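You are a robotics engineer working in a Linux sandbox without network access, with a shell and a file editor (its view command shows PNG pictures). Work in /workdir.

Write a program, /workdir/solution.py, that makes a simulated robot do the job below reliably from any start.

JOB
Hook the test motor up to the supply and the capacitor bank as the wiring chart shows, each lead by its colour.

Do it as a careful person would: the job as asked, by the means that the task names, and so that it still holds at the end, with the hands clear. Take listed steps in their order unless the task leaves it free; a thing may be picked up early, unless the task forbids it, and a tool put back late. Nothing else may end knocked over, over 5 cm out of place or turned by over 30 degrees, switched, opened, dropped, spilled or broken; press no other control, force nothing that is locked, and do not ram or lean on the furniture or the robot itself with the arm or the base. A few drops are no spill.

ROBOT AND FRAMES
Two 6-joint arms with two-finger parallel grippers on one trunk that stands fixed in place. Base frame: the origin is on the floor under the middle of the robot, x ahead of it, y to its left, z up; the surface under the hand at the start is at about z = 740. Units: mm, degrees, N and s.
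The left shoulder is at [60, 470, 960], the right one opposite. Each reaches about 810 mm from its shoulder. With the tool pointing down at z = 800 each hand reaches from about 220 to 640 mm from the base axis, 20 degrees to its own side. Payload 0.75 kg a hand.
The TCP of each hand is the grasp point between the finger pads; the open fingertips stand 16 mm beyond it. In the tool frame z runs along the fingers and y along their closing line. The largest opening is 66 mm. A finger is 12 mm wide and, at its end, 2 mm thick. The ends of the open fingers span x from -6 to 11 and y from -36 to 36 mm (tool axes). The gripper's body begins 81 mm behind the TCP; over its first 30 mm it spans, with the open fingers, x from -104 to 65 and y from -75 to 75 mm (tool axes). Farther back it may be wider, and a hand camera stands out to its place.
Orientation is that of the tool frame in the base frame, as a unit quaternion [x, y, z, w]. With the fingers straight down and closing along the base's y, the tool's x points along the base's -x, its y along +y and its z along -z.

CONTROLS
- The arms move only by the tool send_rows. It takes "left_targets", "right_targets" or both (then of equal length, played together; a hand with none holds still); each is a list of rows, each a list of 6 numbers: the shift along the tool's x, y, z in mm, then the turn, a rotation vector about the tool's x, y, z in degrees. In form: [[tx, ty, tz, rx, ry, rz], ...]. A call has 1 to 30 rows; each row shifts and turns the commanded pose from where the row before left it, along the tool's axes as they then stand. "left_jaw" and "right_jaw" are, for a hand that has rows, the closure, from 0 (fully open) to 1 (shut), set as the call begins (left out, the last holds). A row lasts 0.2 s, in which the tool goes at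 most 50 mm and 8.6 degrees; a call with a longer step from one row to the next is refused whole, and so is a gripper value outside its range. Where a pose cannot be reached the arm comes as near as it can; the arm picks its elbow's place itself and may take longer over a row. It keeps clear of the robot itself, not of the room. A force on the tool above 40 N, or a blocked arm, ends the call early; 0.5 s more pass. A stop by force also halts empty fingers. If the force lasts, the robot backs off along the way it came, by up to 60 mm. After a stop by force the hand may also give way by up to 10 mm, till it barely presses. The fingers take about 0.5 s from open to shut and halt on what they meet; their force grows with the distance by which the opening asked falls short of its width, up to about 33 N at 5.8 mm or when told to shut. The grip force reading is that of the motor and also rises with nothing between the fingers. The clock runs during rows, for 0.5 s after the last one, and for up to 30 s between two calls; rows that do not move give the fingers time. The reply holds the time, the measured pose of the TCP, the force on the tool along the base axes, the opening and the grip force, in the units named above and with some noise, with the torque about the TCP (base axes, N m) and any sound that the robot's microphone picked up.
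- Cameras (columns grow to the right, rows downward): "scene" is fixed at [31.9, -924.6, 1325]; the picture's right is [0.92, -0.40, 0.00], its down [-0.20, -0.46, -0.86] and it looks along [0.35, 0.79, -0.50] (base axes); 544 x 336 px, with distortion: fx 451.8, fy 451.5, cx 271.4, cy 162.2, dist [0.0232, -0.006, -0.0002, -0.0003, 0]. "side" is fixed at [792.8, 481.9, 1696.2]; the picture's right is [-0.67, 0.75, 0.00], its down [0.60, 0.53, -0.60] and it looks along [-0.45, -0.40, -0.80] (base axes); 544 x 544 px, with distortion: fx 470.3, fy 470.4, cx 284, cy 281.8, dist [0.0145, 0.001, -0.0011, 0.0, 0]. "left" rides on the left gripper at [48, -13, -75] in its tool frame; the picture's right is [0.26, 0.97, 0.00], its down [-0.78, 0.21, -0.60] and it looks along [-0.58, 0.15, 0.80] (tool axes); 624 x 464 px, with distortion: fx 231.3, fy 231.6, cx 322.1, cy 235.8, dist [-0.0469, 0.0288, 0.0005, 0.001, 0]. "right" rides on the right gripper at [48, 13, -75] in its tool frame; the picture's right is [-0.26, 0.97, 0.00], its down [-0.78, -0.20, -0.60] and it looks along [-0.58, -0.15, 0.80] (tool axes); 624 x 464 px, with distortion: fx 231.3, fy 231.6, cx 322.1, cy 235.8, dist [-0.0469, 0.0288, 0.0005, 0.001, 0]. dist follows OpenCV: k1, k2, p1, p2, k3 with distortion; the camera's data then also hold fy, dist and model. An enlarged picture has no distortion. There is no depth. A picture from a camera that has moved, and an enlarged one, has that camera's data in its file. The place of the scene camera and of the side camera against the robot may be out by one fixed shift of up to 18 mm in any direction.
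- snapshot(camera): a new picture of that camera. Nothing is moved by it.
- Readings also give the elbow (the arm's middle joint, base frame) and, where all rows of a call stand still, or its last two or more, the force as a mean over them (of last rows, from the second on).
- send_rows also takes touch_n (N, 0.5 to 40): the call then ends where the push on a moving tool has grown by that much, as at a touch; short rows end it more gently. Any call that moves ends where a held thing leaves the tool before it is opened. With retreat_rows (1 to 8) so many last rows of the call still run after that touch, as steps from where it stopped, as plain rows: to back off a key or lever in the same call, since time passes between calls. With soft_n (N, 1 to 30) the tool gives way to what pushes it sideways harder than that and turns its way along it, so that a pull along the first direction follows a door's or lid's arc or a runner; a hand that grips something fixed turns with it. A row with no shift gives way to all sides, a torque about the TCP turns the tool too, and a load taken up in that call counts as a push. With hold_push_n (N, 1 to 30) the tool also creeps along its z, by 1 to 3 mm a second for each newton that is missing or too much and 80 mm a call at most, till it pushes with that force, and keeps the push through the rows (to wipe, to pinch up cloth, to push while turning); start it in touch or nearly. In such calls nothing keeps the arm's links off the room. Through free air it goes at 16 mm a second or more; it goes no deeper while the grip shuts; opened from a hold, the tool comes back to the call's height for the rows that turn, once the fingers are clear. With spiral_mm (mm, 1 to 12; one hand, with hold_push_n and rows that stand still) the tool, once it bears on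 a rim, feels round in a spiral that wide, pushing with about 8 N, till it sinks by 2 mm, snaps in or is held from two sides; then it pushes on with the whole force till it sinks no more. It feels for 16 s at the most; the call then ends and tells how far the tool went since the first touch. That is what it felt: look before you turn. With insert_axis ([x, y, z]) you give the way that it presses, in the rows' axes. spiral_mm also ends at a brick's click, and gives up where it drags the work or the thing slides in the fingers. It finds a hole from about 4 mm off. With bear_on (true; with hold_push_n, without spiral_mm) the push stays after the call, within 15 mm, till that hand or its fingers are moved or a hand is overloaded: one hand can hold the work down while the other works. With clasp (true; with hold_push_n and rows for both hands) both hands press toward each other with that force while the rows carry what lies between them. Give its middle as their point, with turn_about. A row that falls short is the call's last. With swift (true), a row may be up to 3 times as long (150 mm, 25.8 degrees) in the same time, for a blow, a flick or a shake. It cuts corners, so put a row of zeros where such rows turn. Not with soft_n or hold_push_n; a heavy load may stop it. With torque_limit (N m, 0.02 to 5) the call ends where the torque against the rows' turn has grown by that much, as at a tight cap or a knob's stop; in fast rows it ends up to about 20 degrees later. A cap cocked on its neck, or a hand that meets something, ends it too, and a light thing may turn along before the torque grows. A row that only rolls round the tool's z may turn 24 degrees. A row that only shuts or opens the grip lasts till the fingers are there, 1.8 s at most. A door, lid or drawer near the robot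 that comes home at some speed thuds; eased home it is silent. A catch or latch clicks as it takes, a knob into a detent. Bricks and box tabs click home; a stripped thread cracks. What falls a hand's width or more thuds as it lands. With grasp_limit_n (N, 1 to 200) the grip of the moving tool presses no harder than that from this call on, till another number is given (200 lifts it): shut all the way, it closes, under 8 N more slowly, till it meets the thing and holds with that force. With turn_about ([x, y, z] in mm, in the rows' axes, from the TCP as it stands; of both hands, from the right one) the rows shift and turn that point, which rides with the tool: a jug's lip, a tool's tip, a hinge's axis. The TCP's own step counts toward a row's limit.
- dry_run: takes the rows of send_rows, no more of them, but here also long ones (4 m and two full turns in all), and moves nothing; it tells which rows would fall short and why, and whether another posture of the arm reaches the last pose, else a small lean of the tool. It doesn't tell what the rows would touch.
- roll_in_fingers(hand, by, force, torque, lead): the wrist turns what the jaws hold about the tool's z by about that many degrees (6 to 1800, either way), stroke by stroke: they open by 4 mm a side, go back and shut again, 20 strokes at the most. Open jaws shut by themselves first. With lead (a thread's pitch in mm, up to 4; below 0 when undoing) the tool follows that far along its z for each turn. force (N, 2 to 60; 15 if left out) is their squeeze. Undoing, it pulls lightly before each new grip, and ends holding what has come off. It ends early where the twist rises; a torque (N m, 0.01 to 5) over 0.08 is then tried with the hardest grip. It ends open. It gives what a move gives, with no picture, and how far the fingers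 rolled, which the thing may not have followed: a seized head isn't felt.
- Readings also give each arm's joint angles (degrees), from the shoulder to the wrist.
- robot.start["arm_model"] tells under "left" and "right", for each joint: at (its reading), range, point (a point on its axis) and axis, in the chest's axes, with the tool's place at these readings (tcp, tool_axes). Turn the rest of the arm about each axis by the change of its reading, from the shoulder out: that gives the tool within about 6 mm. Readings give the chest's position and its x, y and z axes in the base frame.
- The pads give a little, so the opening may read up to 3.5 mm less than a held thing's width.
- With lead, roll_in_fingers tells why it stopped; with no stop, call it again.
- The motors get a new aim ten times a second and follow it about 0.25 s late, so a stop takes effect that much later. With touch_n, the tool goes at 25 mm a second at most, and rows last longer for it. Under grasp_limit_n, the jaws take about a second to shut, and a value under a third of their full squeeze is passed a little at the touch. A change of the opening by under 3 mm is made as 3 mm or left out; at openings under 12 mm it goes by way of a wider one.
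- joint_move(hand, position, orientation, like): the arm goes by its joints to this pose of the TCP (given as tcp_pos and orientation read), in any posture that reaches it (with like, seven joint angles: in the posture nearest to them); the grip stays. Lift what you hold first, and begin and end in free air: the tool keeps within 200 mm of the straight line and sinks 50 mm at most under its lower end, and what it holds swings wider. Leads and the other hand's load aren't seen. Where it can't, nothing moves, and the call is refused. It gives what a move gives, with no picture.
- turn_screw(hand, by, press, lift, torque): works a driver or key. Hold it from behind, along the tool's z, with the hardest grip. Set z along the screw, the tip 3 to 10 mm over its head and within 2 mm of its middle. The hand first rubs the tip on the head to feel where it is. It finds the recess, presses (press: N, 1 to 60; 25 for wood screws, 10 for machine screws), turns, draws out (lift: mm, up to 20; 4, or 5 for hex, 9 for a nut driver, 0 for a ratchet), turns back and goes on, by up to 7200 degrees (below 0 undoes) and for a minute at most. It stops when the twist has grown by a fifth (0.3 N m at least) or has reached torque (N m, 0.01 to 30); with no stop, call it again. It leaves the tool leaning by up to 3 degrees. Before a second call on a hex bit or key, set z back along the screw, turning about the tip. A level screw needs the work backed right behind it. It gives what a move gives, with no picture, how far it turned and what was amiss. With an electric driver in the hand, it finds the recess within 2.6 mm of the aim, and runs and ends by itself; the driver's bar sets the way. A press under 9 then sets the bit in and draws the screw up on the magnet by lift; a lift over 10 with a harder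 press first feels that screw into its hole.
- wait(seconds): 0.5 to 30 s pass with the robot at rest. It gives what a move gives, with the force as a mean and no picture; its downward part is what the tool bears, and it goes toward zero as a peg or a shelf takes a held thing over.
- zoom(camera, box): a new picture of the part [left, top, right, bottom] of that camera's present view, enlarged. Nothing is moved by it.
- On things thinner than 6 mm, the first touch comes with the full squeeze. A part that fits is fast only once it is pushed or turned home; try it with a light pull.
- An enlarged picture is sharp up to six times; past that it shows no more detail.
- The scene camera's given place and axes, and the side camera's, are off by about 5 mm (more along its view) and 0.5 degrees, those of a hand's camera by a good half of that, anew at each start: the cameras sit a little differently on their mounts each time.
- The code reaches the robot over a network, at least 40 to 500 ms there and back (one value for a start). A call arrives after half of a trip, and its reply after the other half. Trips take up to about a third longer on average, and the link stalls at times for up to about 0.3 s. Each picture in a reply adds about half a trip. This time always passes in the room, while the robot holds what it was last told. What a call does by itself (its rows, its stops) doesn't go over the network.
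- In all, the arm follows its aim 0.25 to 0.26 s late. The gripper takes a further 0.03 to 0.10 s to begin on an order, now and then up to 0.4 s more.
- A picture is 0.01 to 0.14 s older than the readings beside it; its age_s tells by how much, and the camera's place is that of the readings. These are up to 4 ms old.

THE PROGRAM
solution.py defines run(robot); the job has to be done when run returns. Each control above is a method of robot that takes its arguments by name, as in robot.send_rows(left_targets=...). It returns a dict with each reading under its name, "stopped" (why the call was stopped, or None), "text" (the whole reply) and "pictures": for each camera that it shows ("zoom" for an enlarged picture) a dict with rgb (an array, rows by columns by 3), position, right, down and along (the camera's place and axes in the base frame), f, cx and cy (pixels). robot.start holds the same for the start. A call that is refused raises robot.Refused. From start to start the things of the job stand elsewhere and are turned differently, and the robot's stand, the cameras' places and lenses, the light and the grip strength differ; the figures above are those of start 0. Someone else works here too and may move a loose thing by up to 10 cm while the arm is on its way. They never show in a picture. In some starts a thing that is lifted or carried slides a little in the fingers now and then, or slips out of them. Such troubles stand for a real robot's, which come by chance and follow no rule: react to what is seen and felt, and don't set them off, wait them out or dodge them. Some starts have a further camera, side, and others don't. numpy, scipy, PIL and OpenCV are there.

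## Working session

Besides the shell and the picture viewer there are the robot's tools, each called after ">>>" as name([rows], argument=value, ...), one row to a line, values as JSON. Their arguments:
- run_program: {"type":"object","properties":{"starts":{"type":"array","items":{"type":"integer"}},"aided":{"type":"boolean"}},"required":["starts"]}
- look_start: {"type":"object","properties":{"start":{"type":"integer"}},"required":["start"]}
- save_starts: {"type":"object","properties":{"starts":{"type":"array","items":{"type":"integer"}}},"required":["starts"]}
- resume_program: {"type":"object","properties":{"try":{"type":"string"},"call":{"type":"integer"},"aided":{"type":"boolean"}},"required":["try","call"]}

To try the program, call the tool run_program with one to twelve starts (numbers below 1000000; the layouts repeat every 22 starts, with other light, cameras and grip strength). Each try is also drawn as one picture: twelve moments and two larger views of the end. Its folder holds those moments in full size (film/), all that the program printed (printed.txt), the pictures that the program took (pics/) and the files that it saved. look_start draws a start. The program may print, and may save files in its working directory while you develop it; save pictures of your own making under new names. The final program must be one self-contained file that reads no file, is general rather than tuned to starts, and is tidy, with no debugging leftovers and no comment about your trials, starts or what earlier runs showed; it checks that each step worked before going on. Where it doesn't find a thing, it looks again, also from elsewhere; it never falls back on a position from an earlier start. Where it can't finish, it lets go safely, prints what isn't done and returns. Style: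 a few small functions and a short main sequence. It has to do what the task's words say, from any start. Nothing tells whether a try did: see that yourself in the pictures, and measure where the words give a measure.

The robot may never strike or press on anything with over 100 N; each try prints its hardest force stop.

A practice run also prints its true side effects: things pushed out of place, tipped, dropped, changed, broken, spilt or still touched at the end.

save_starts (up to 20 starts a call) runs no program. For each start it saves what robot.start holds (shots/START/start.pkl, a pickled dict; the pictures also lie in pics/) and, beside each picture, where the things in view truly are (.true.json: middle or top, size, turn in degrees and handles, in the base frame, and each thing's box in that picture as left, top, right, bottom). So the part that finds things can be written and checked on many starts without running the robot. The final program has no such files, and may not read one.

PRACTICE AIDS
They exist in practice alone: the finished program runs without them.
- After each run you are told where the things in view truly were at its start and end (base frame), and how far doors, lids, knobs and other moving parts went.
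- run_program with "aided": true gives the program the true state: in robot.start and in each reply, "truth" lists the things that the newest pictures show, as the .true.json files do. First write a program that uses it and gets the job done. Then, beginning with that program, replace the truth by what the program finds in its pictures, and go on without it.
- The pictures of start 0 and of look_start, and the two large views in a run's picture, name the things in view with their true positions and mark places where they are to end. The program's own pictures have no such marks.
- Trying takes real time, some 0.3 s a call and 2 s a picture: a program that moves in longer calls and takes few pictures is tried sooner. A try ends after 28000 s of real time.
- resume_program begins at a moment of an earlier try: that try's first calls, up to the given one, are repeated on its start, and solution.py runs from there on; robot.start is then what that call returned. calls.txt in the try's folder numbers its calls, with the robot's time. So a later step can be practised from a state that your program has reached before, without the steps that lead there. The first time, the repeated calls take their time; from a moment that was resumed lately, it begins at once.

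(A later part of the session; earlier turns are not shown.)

View /workdir/v/a.png

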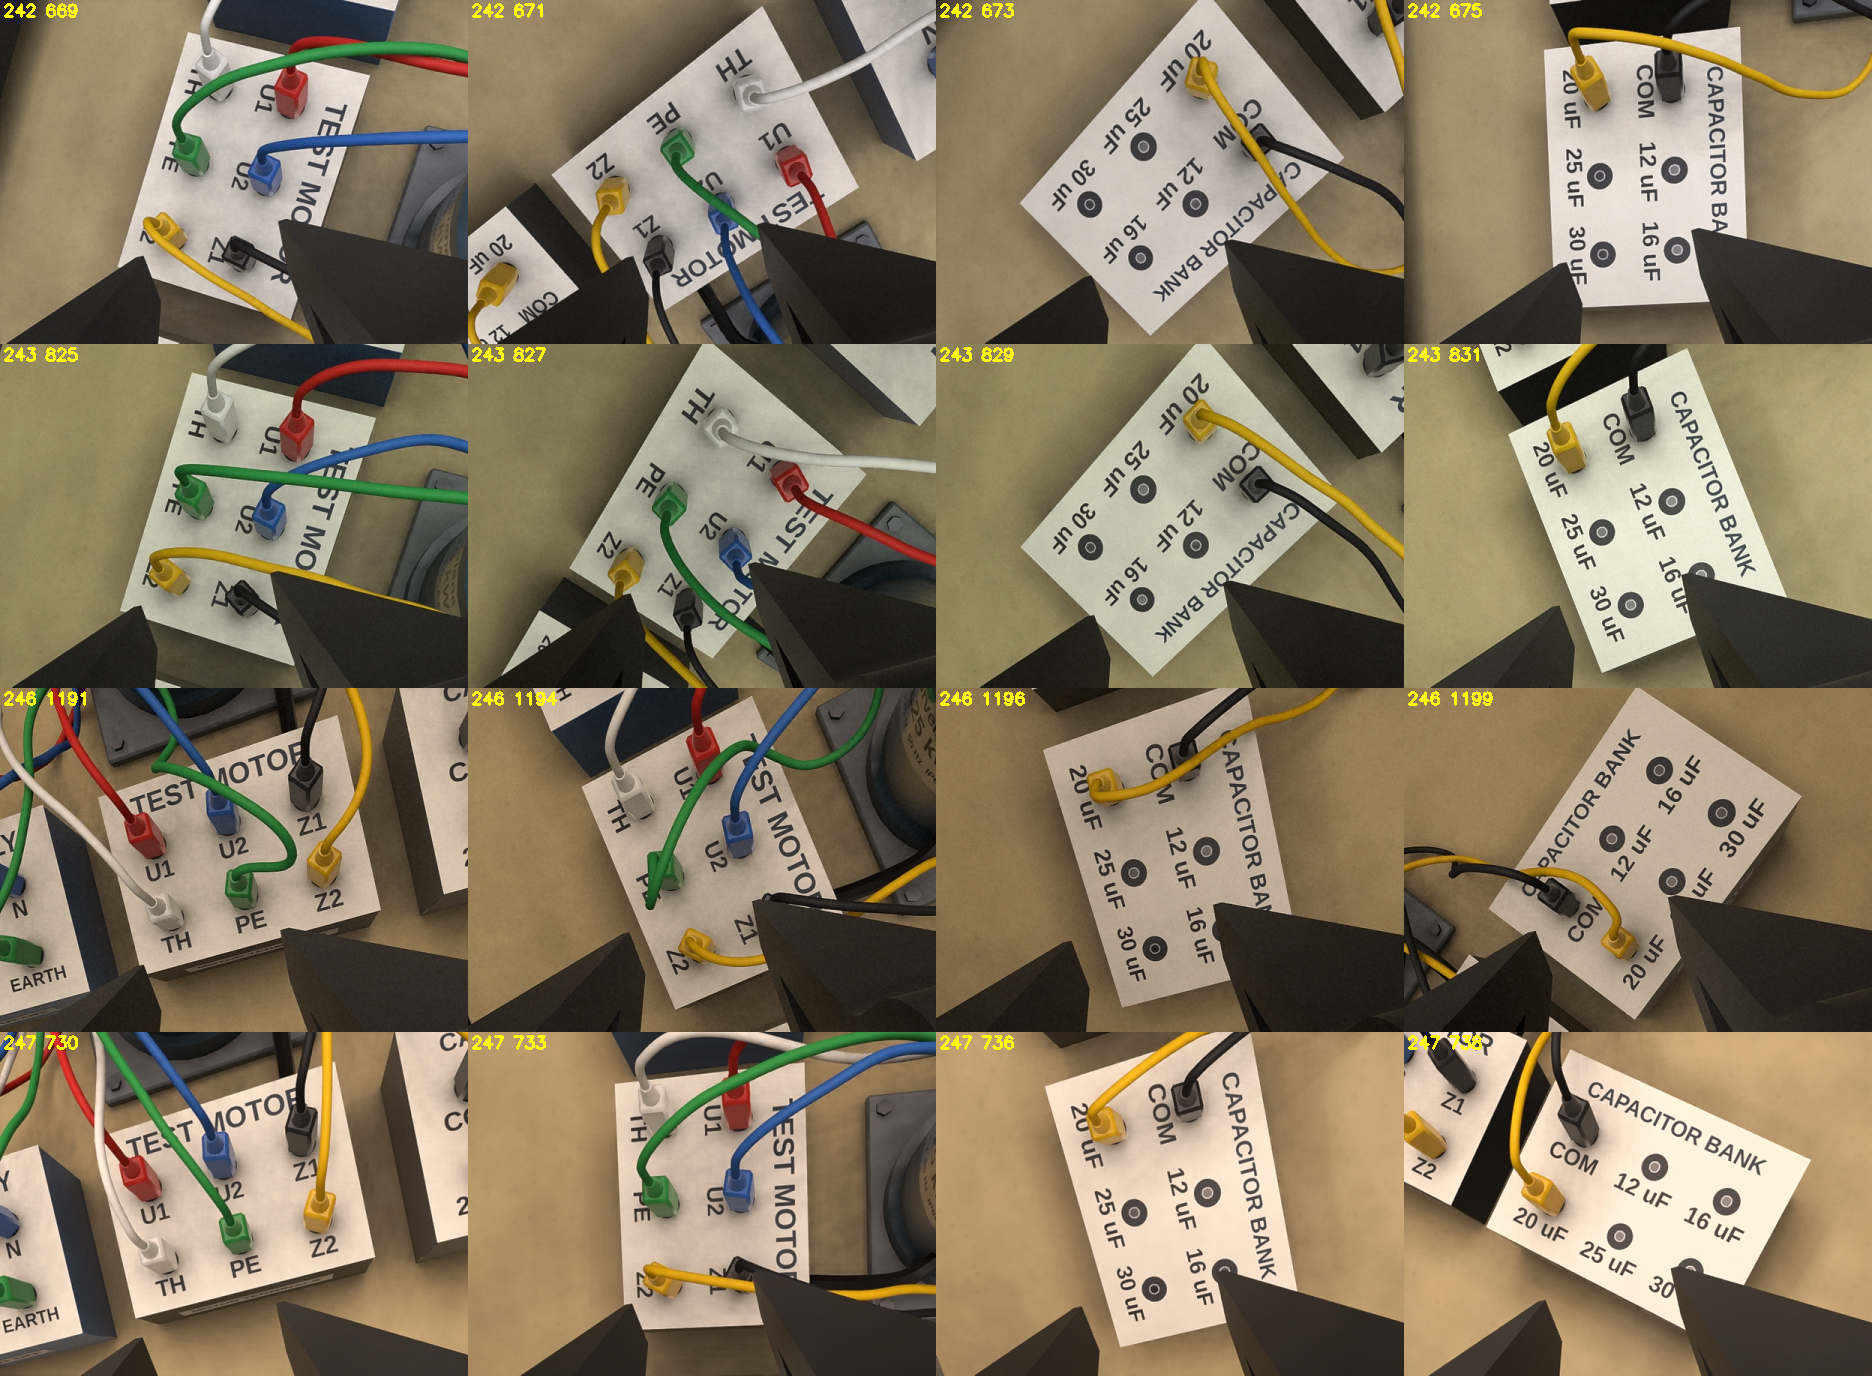

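View /workdir/v/b.png

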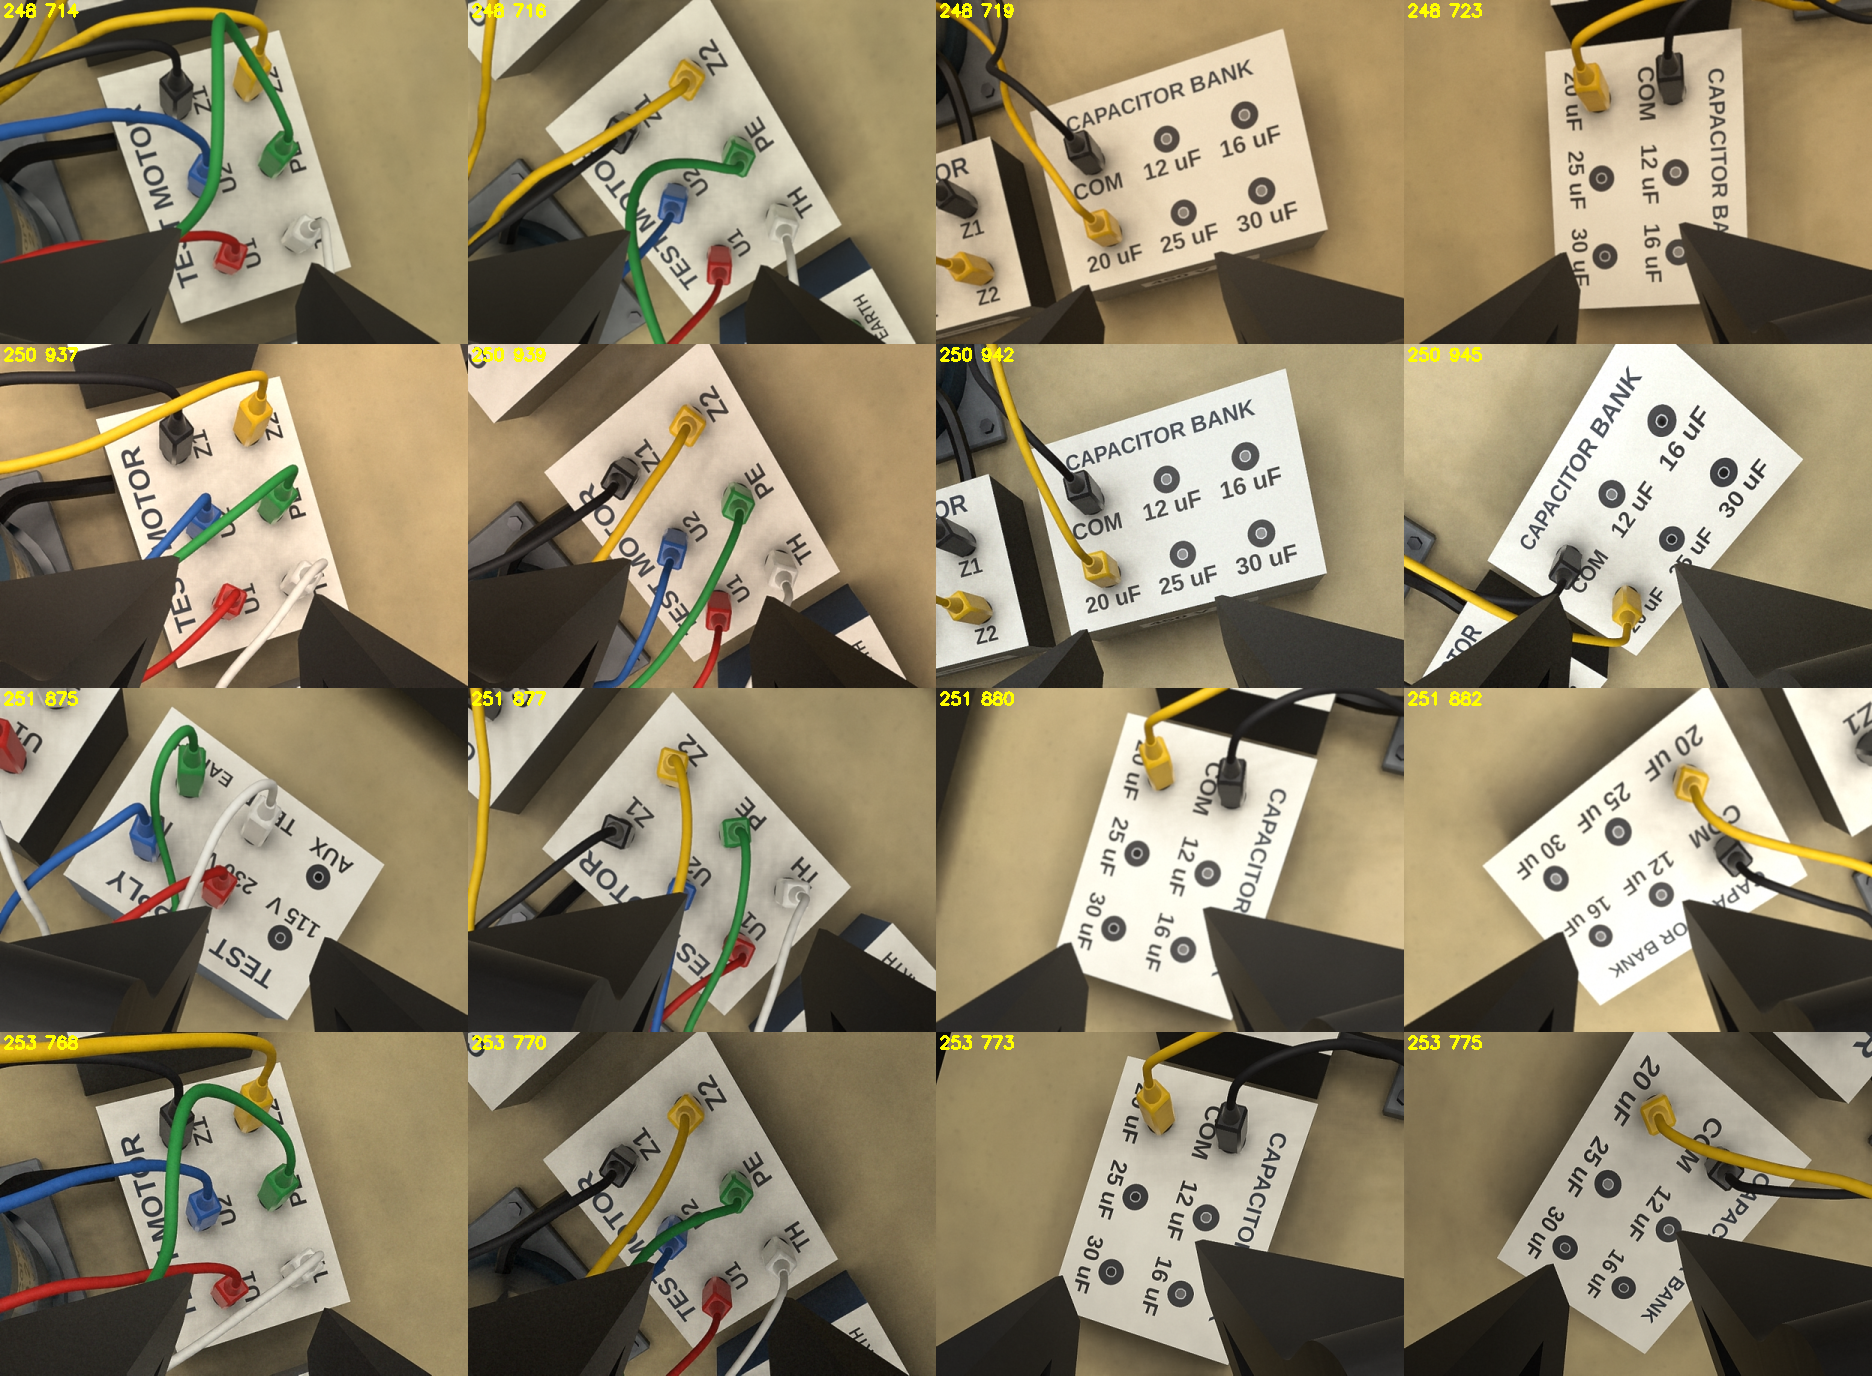

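View /workdir/v/c.png

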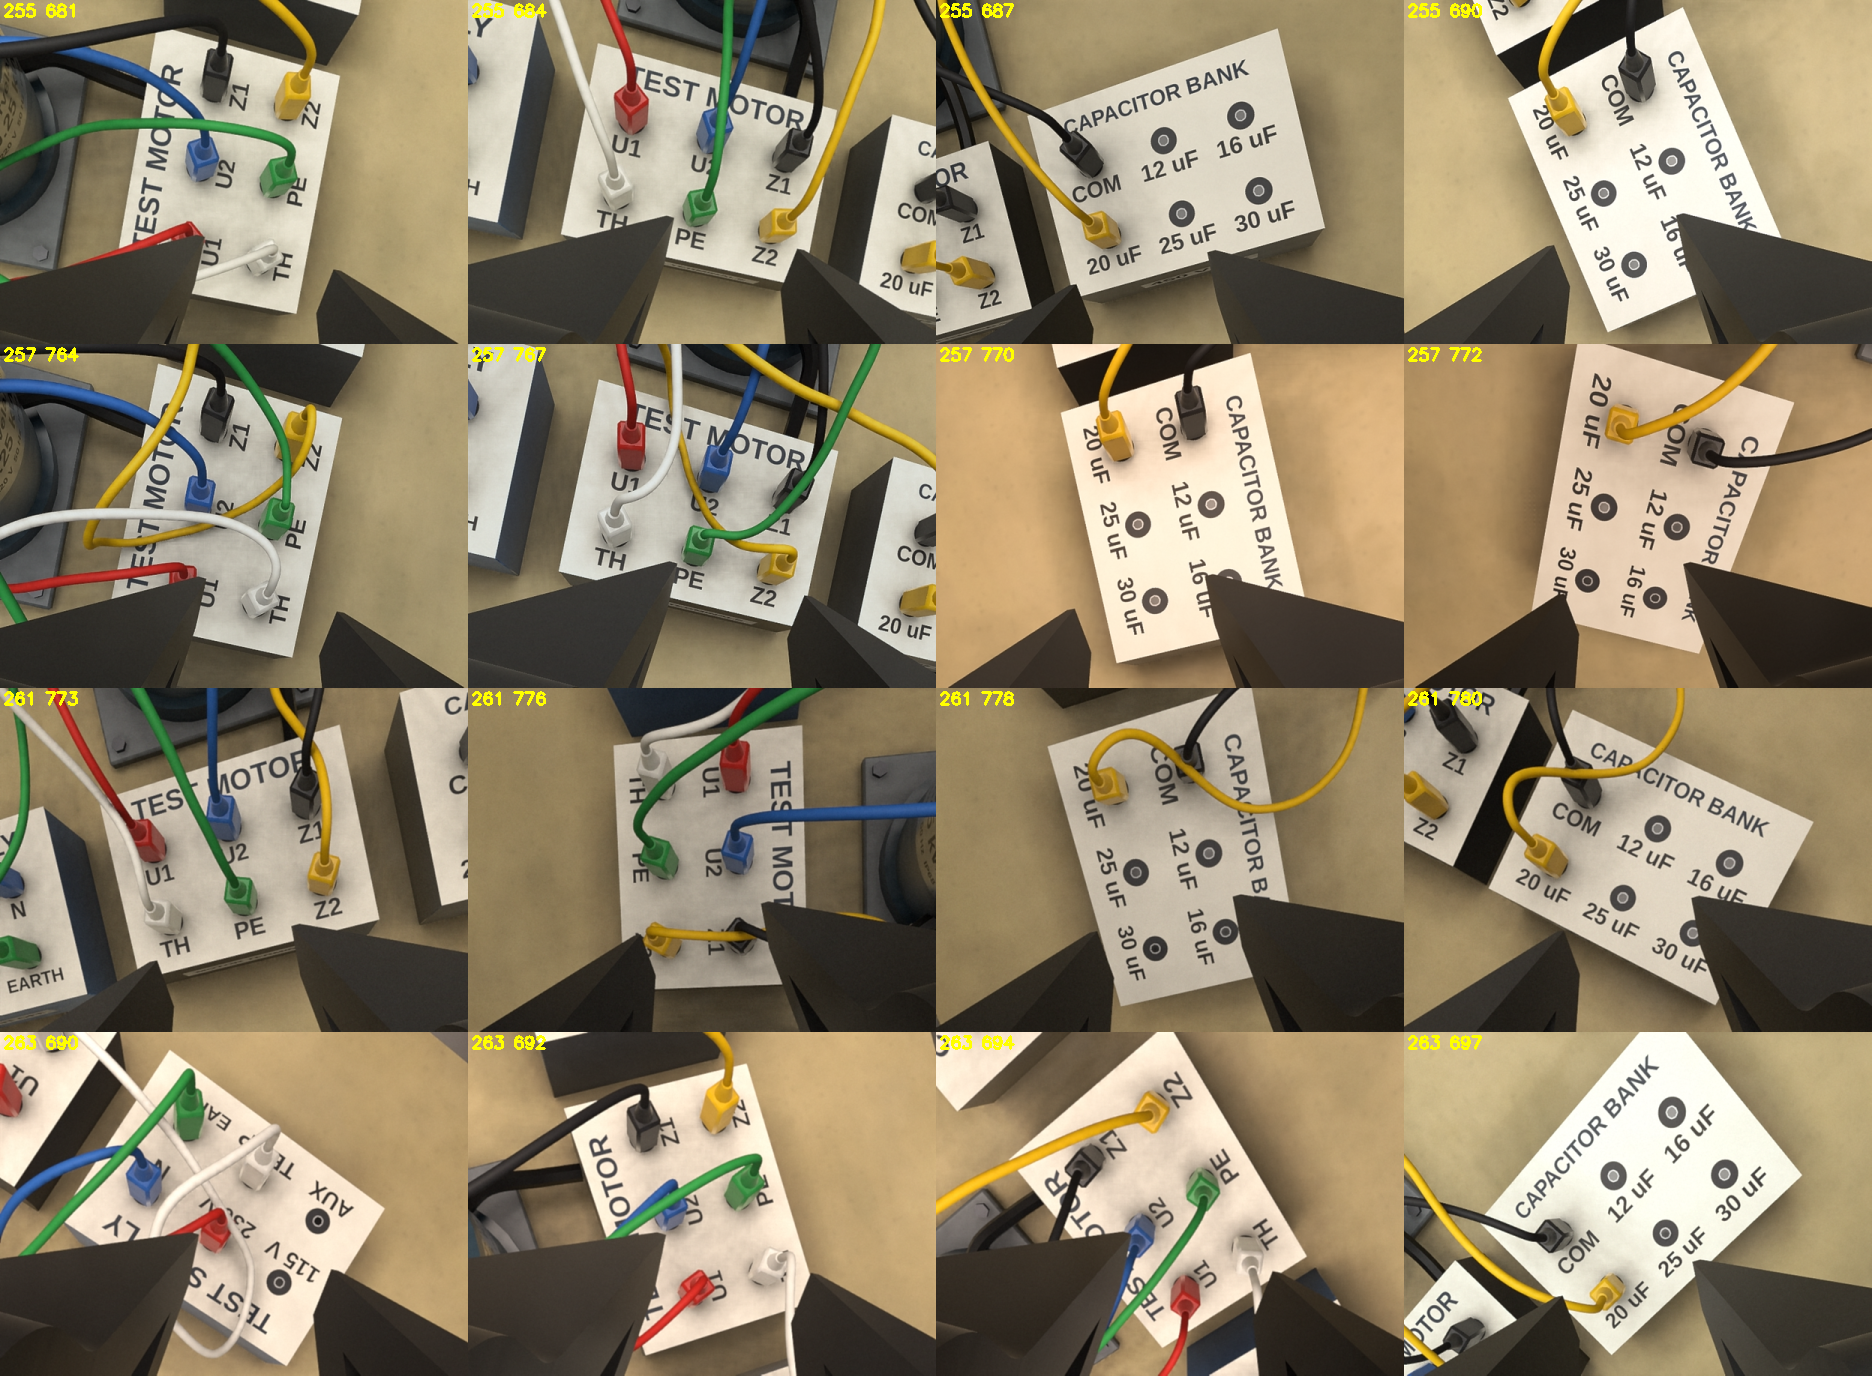

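View /workdir/runs/036_start246/film.png

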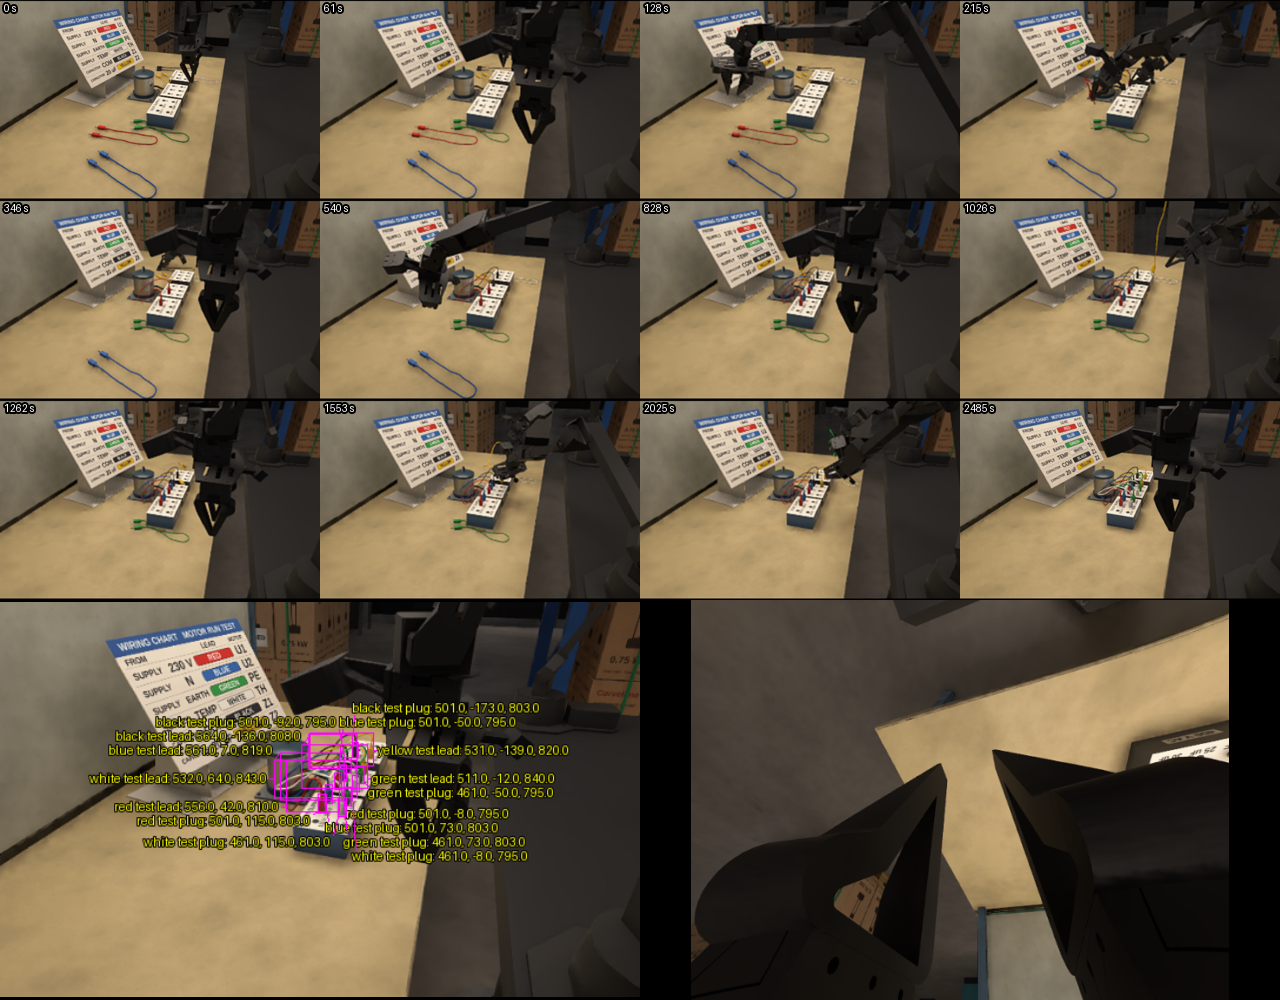

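```bash
cd /workdir && cmp solution.py final_036.py && echo same; grep -n -i -E "\bopen\(|pickle|imread|imwrite|truth|[^.]\blog\(|checkpoint|side_view|TODO|debug|trial" solution.py; grep -n "print(" solution.py; cat runs/036_*/printed.txt | sed 's/.*lead: //' | cut -c1-60 | sort | uniq -c
```

```text
same
1680:            print(f"Setback with the {lead.colour} lead: {setback}.")
1699:                    print(f"The plug in {socket} has come out again.")
1728:        print(f"Stopped: {setback}.")
1731:            print(f"Not done: the {colour} lead is not plugged into {socket}.")
      1 stopped in row 6 (right hand): the held thing left the tool;
      1 the fingers did not close on the hanging plug.
      2 the hanging plug is not in sight.
      2 the plug does not go in.
      9 the plug does not sit well between the fingers.
      1 the plug is not where it was.
```

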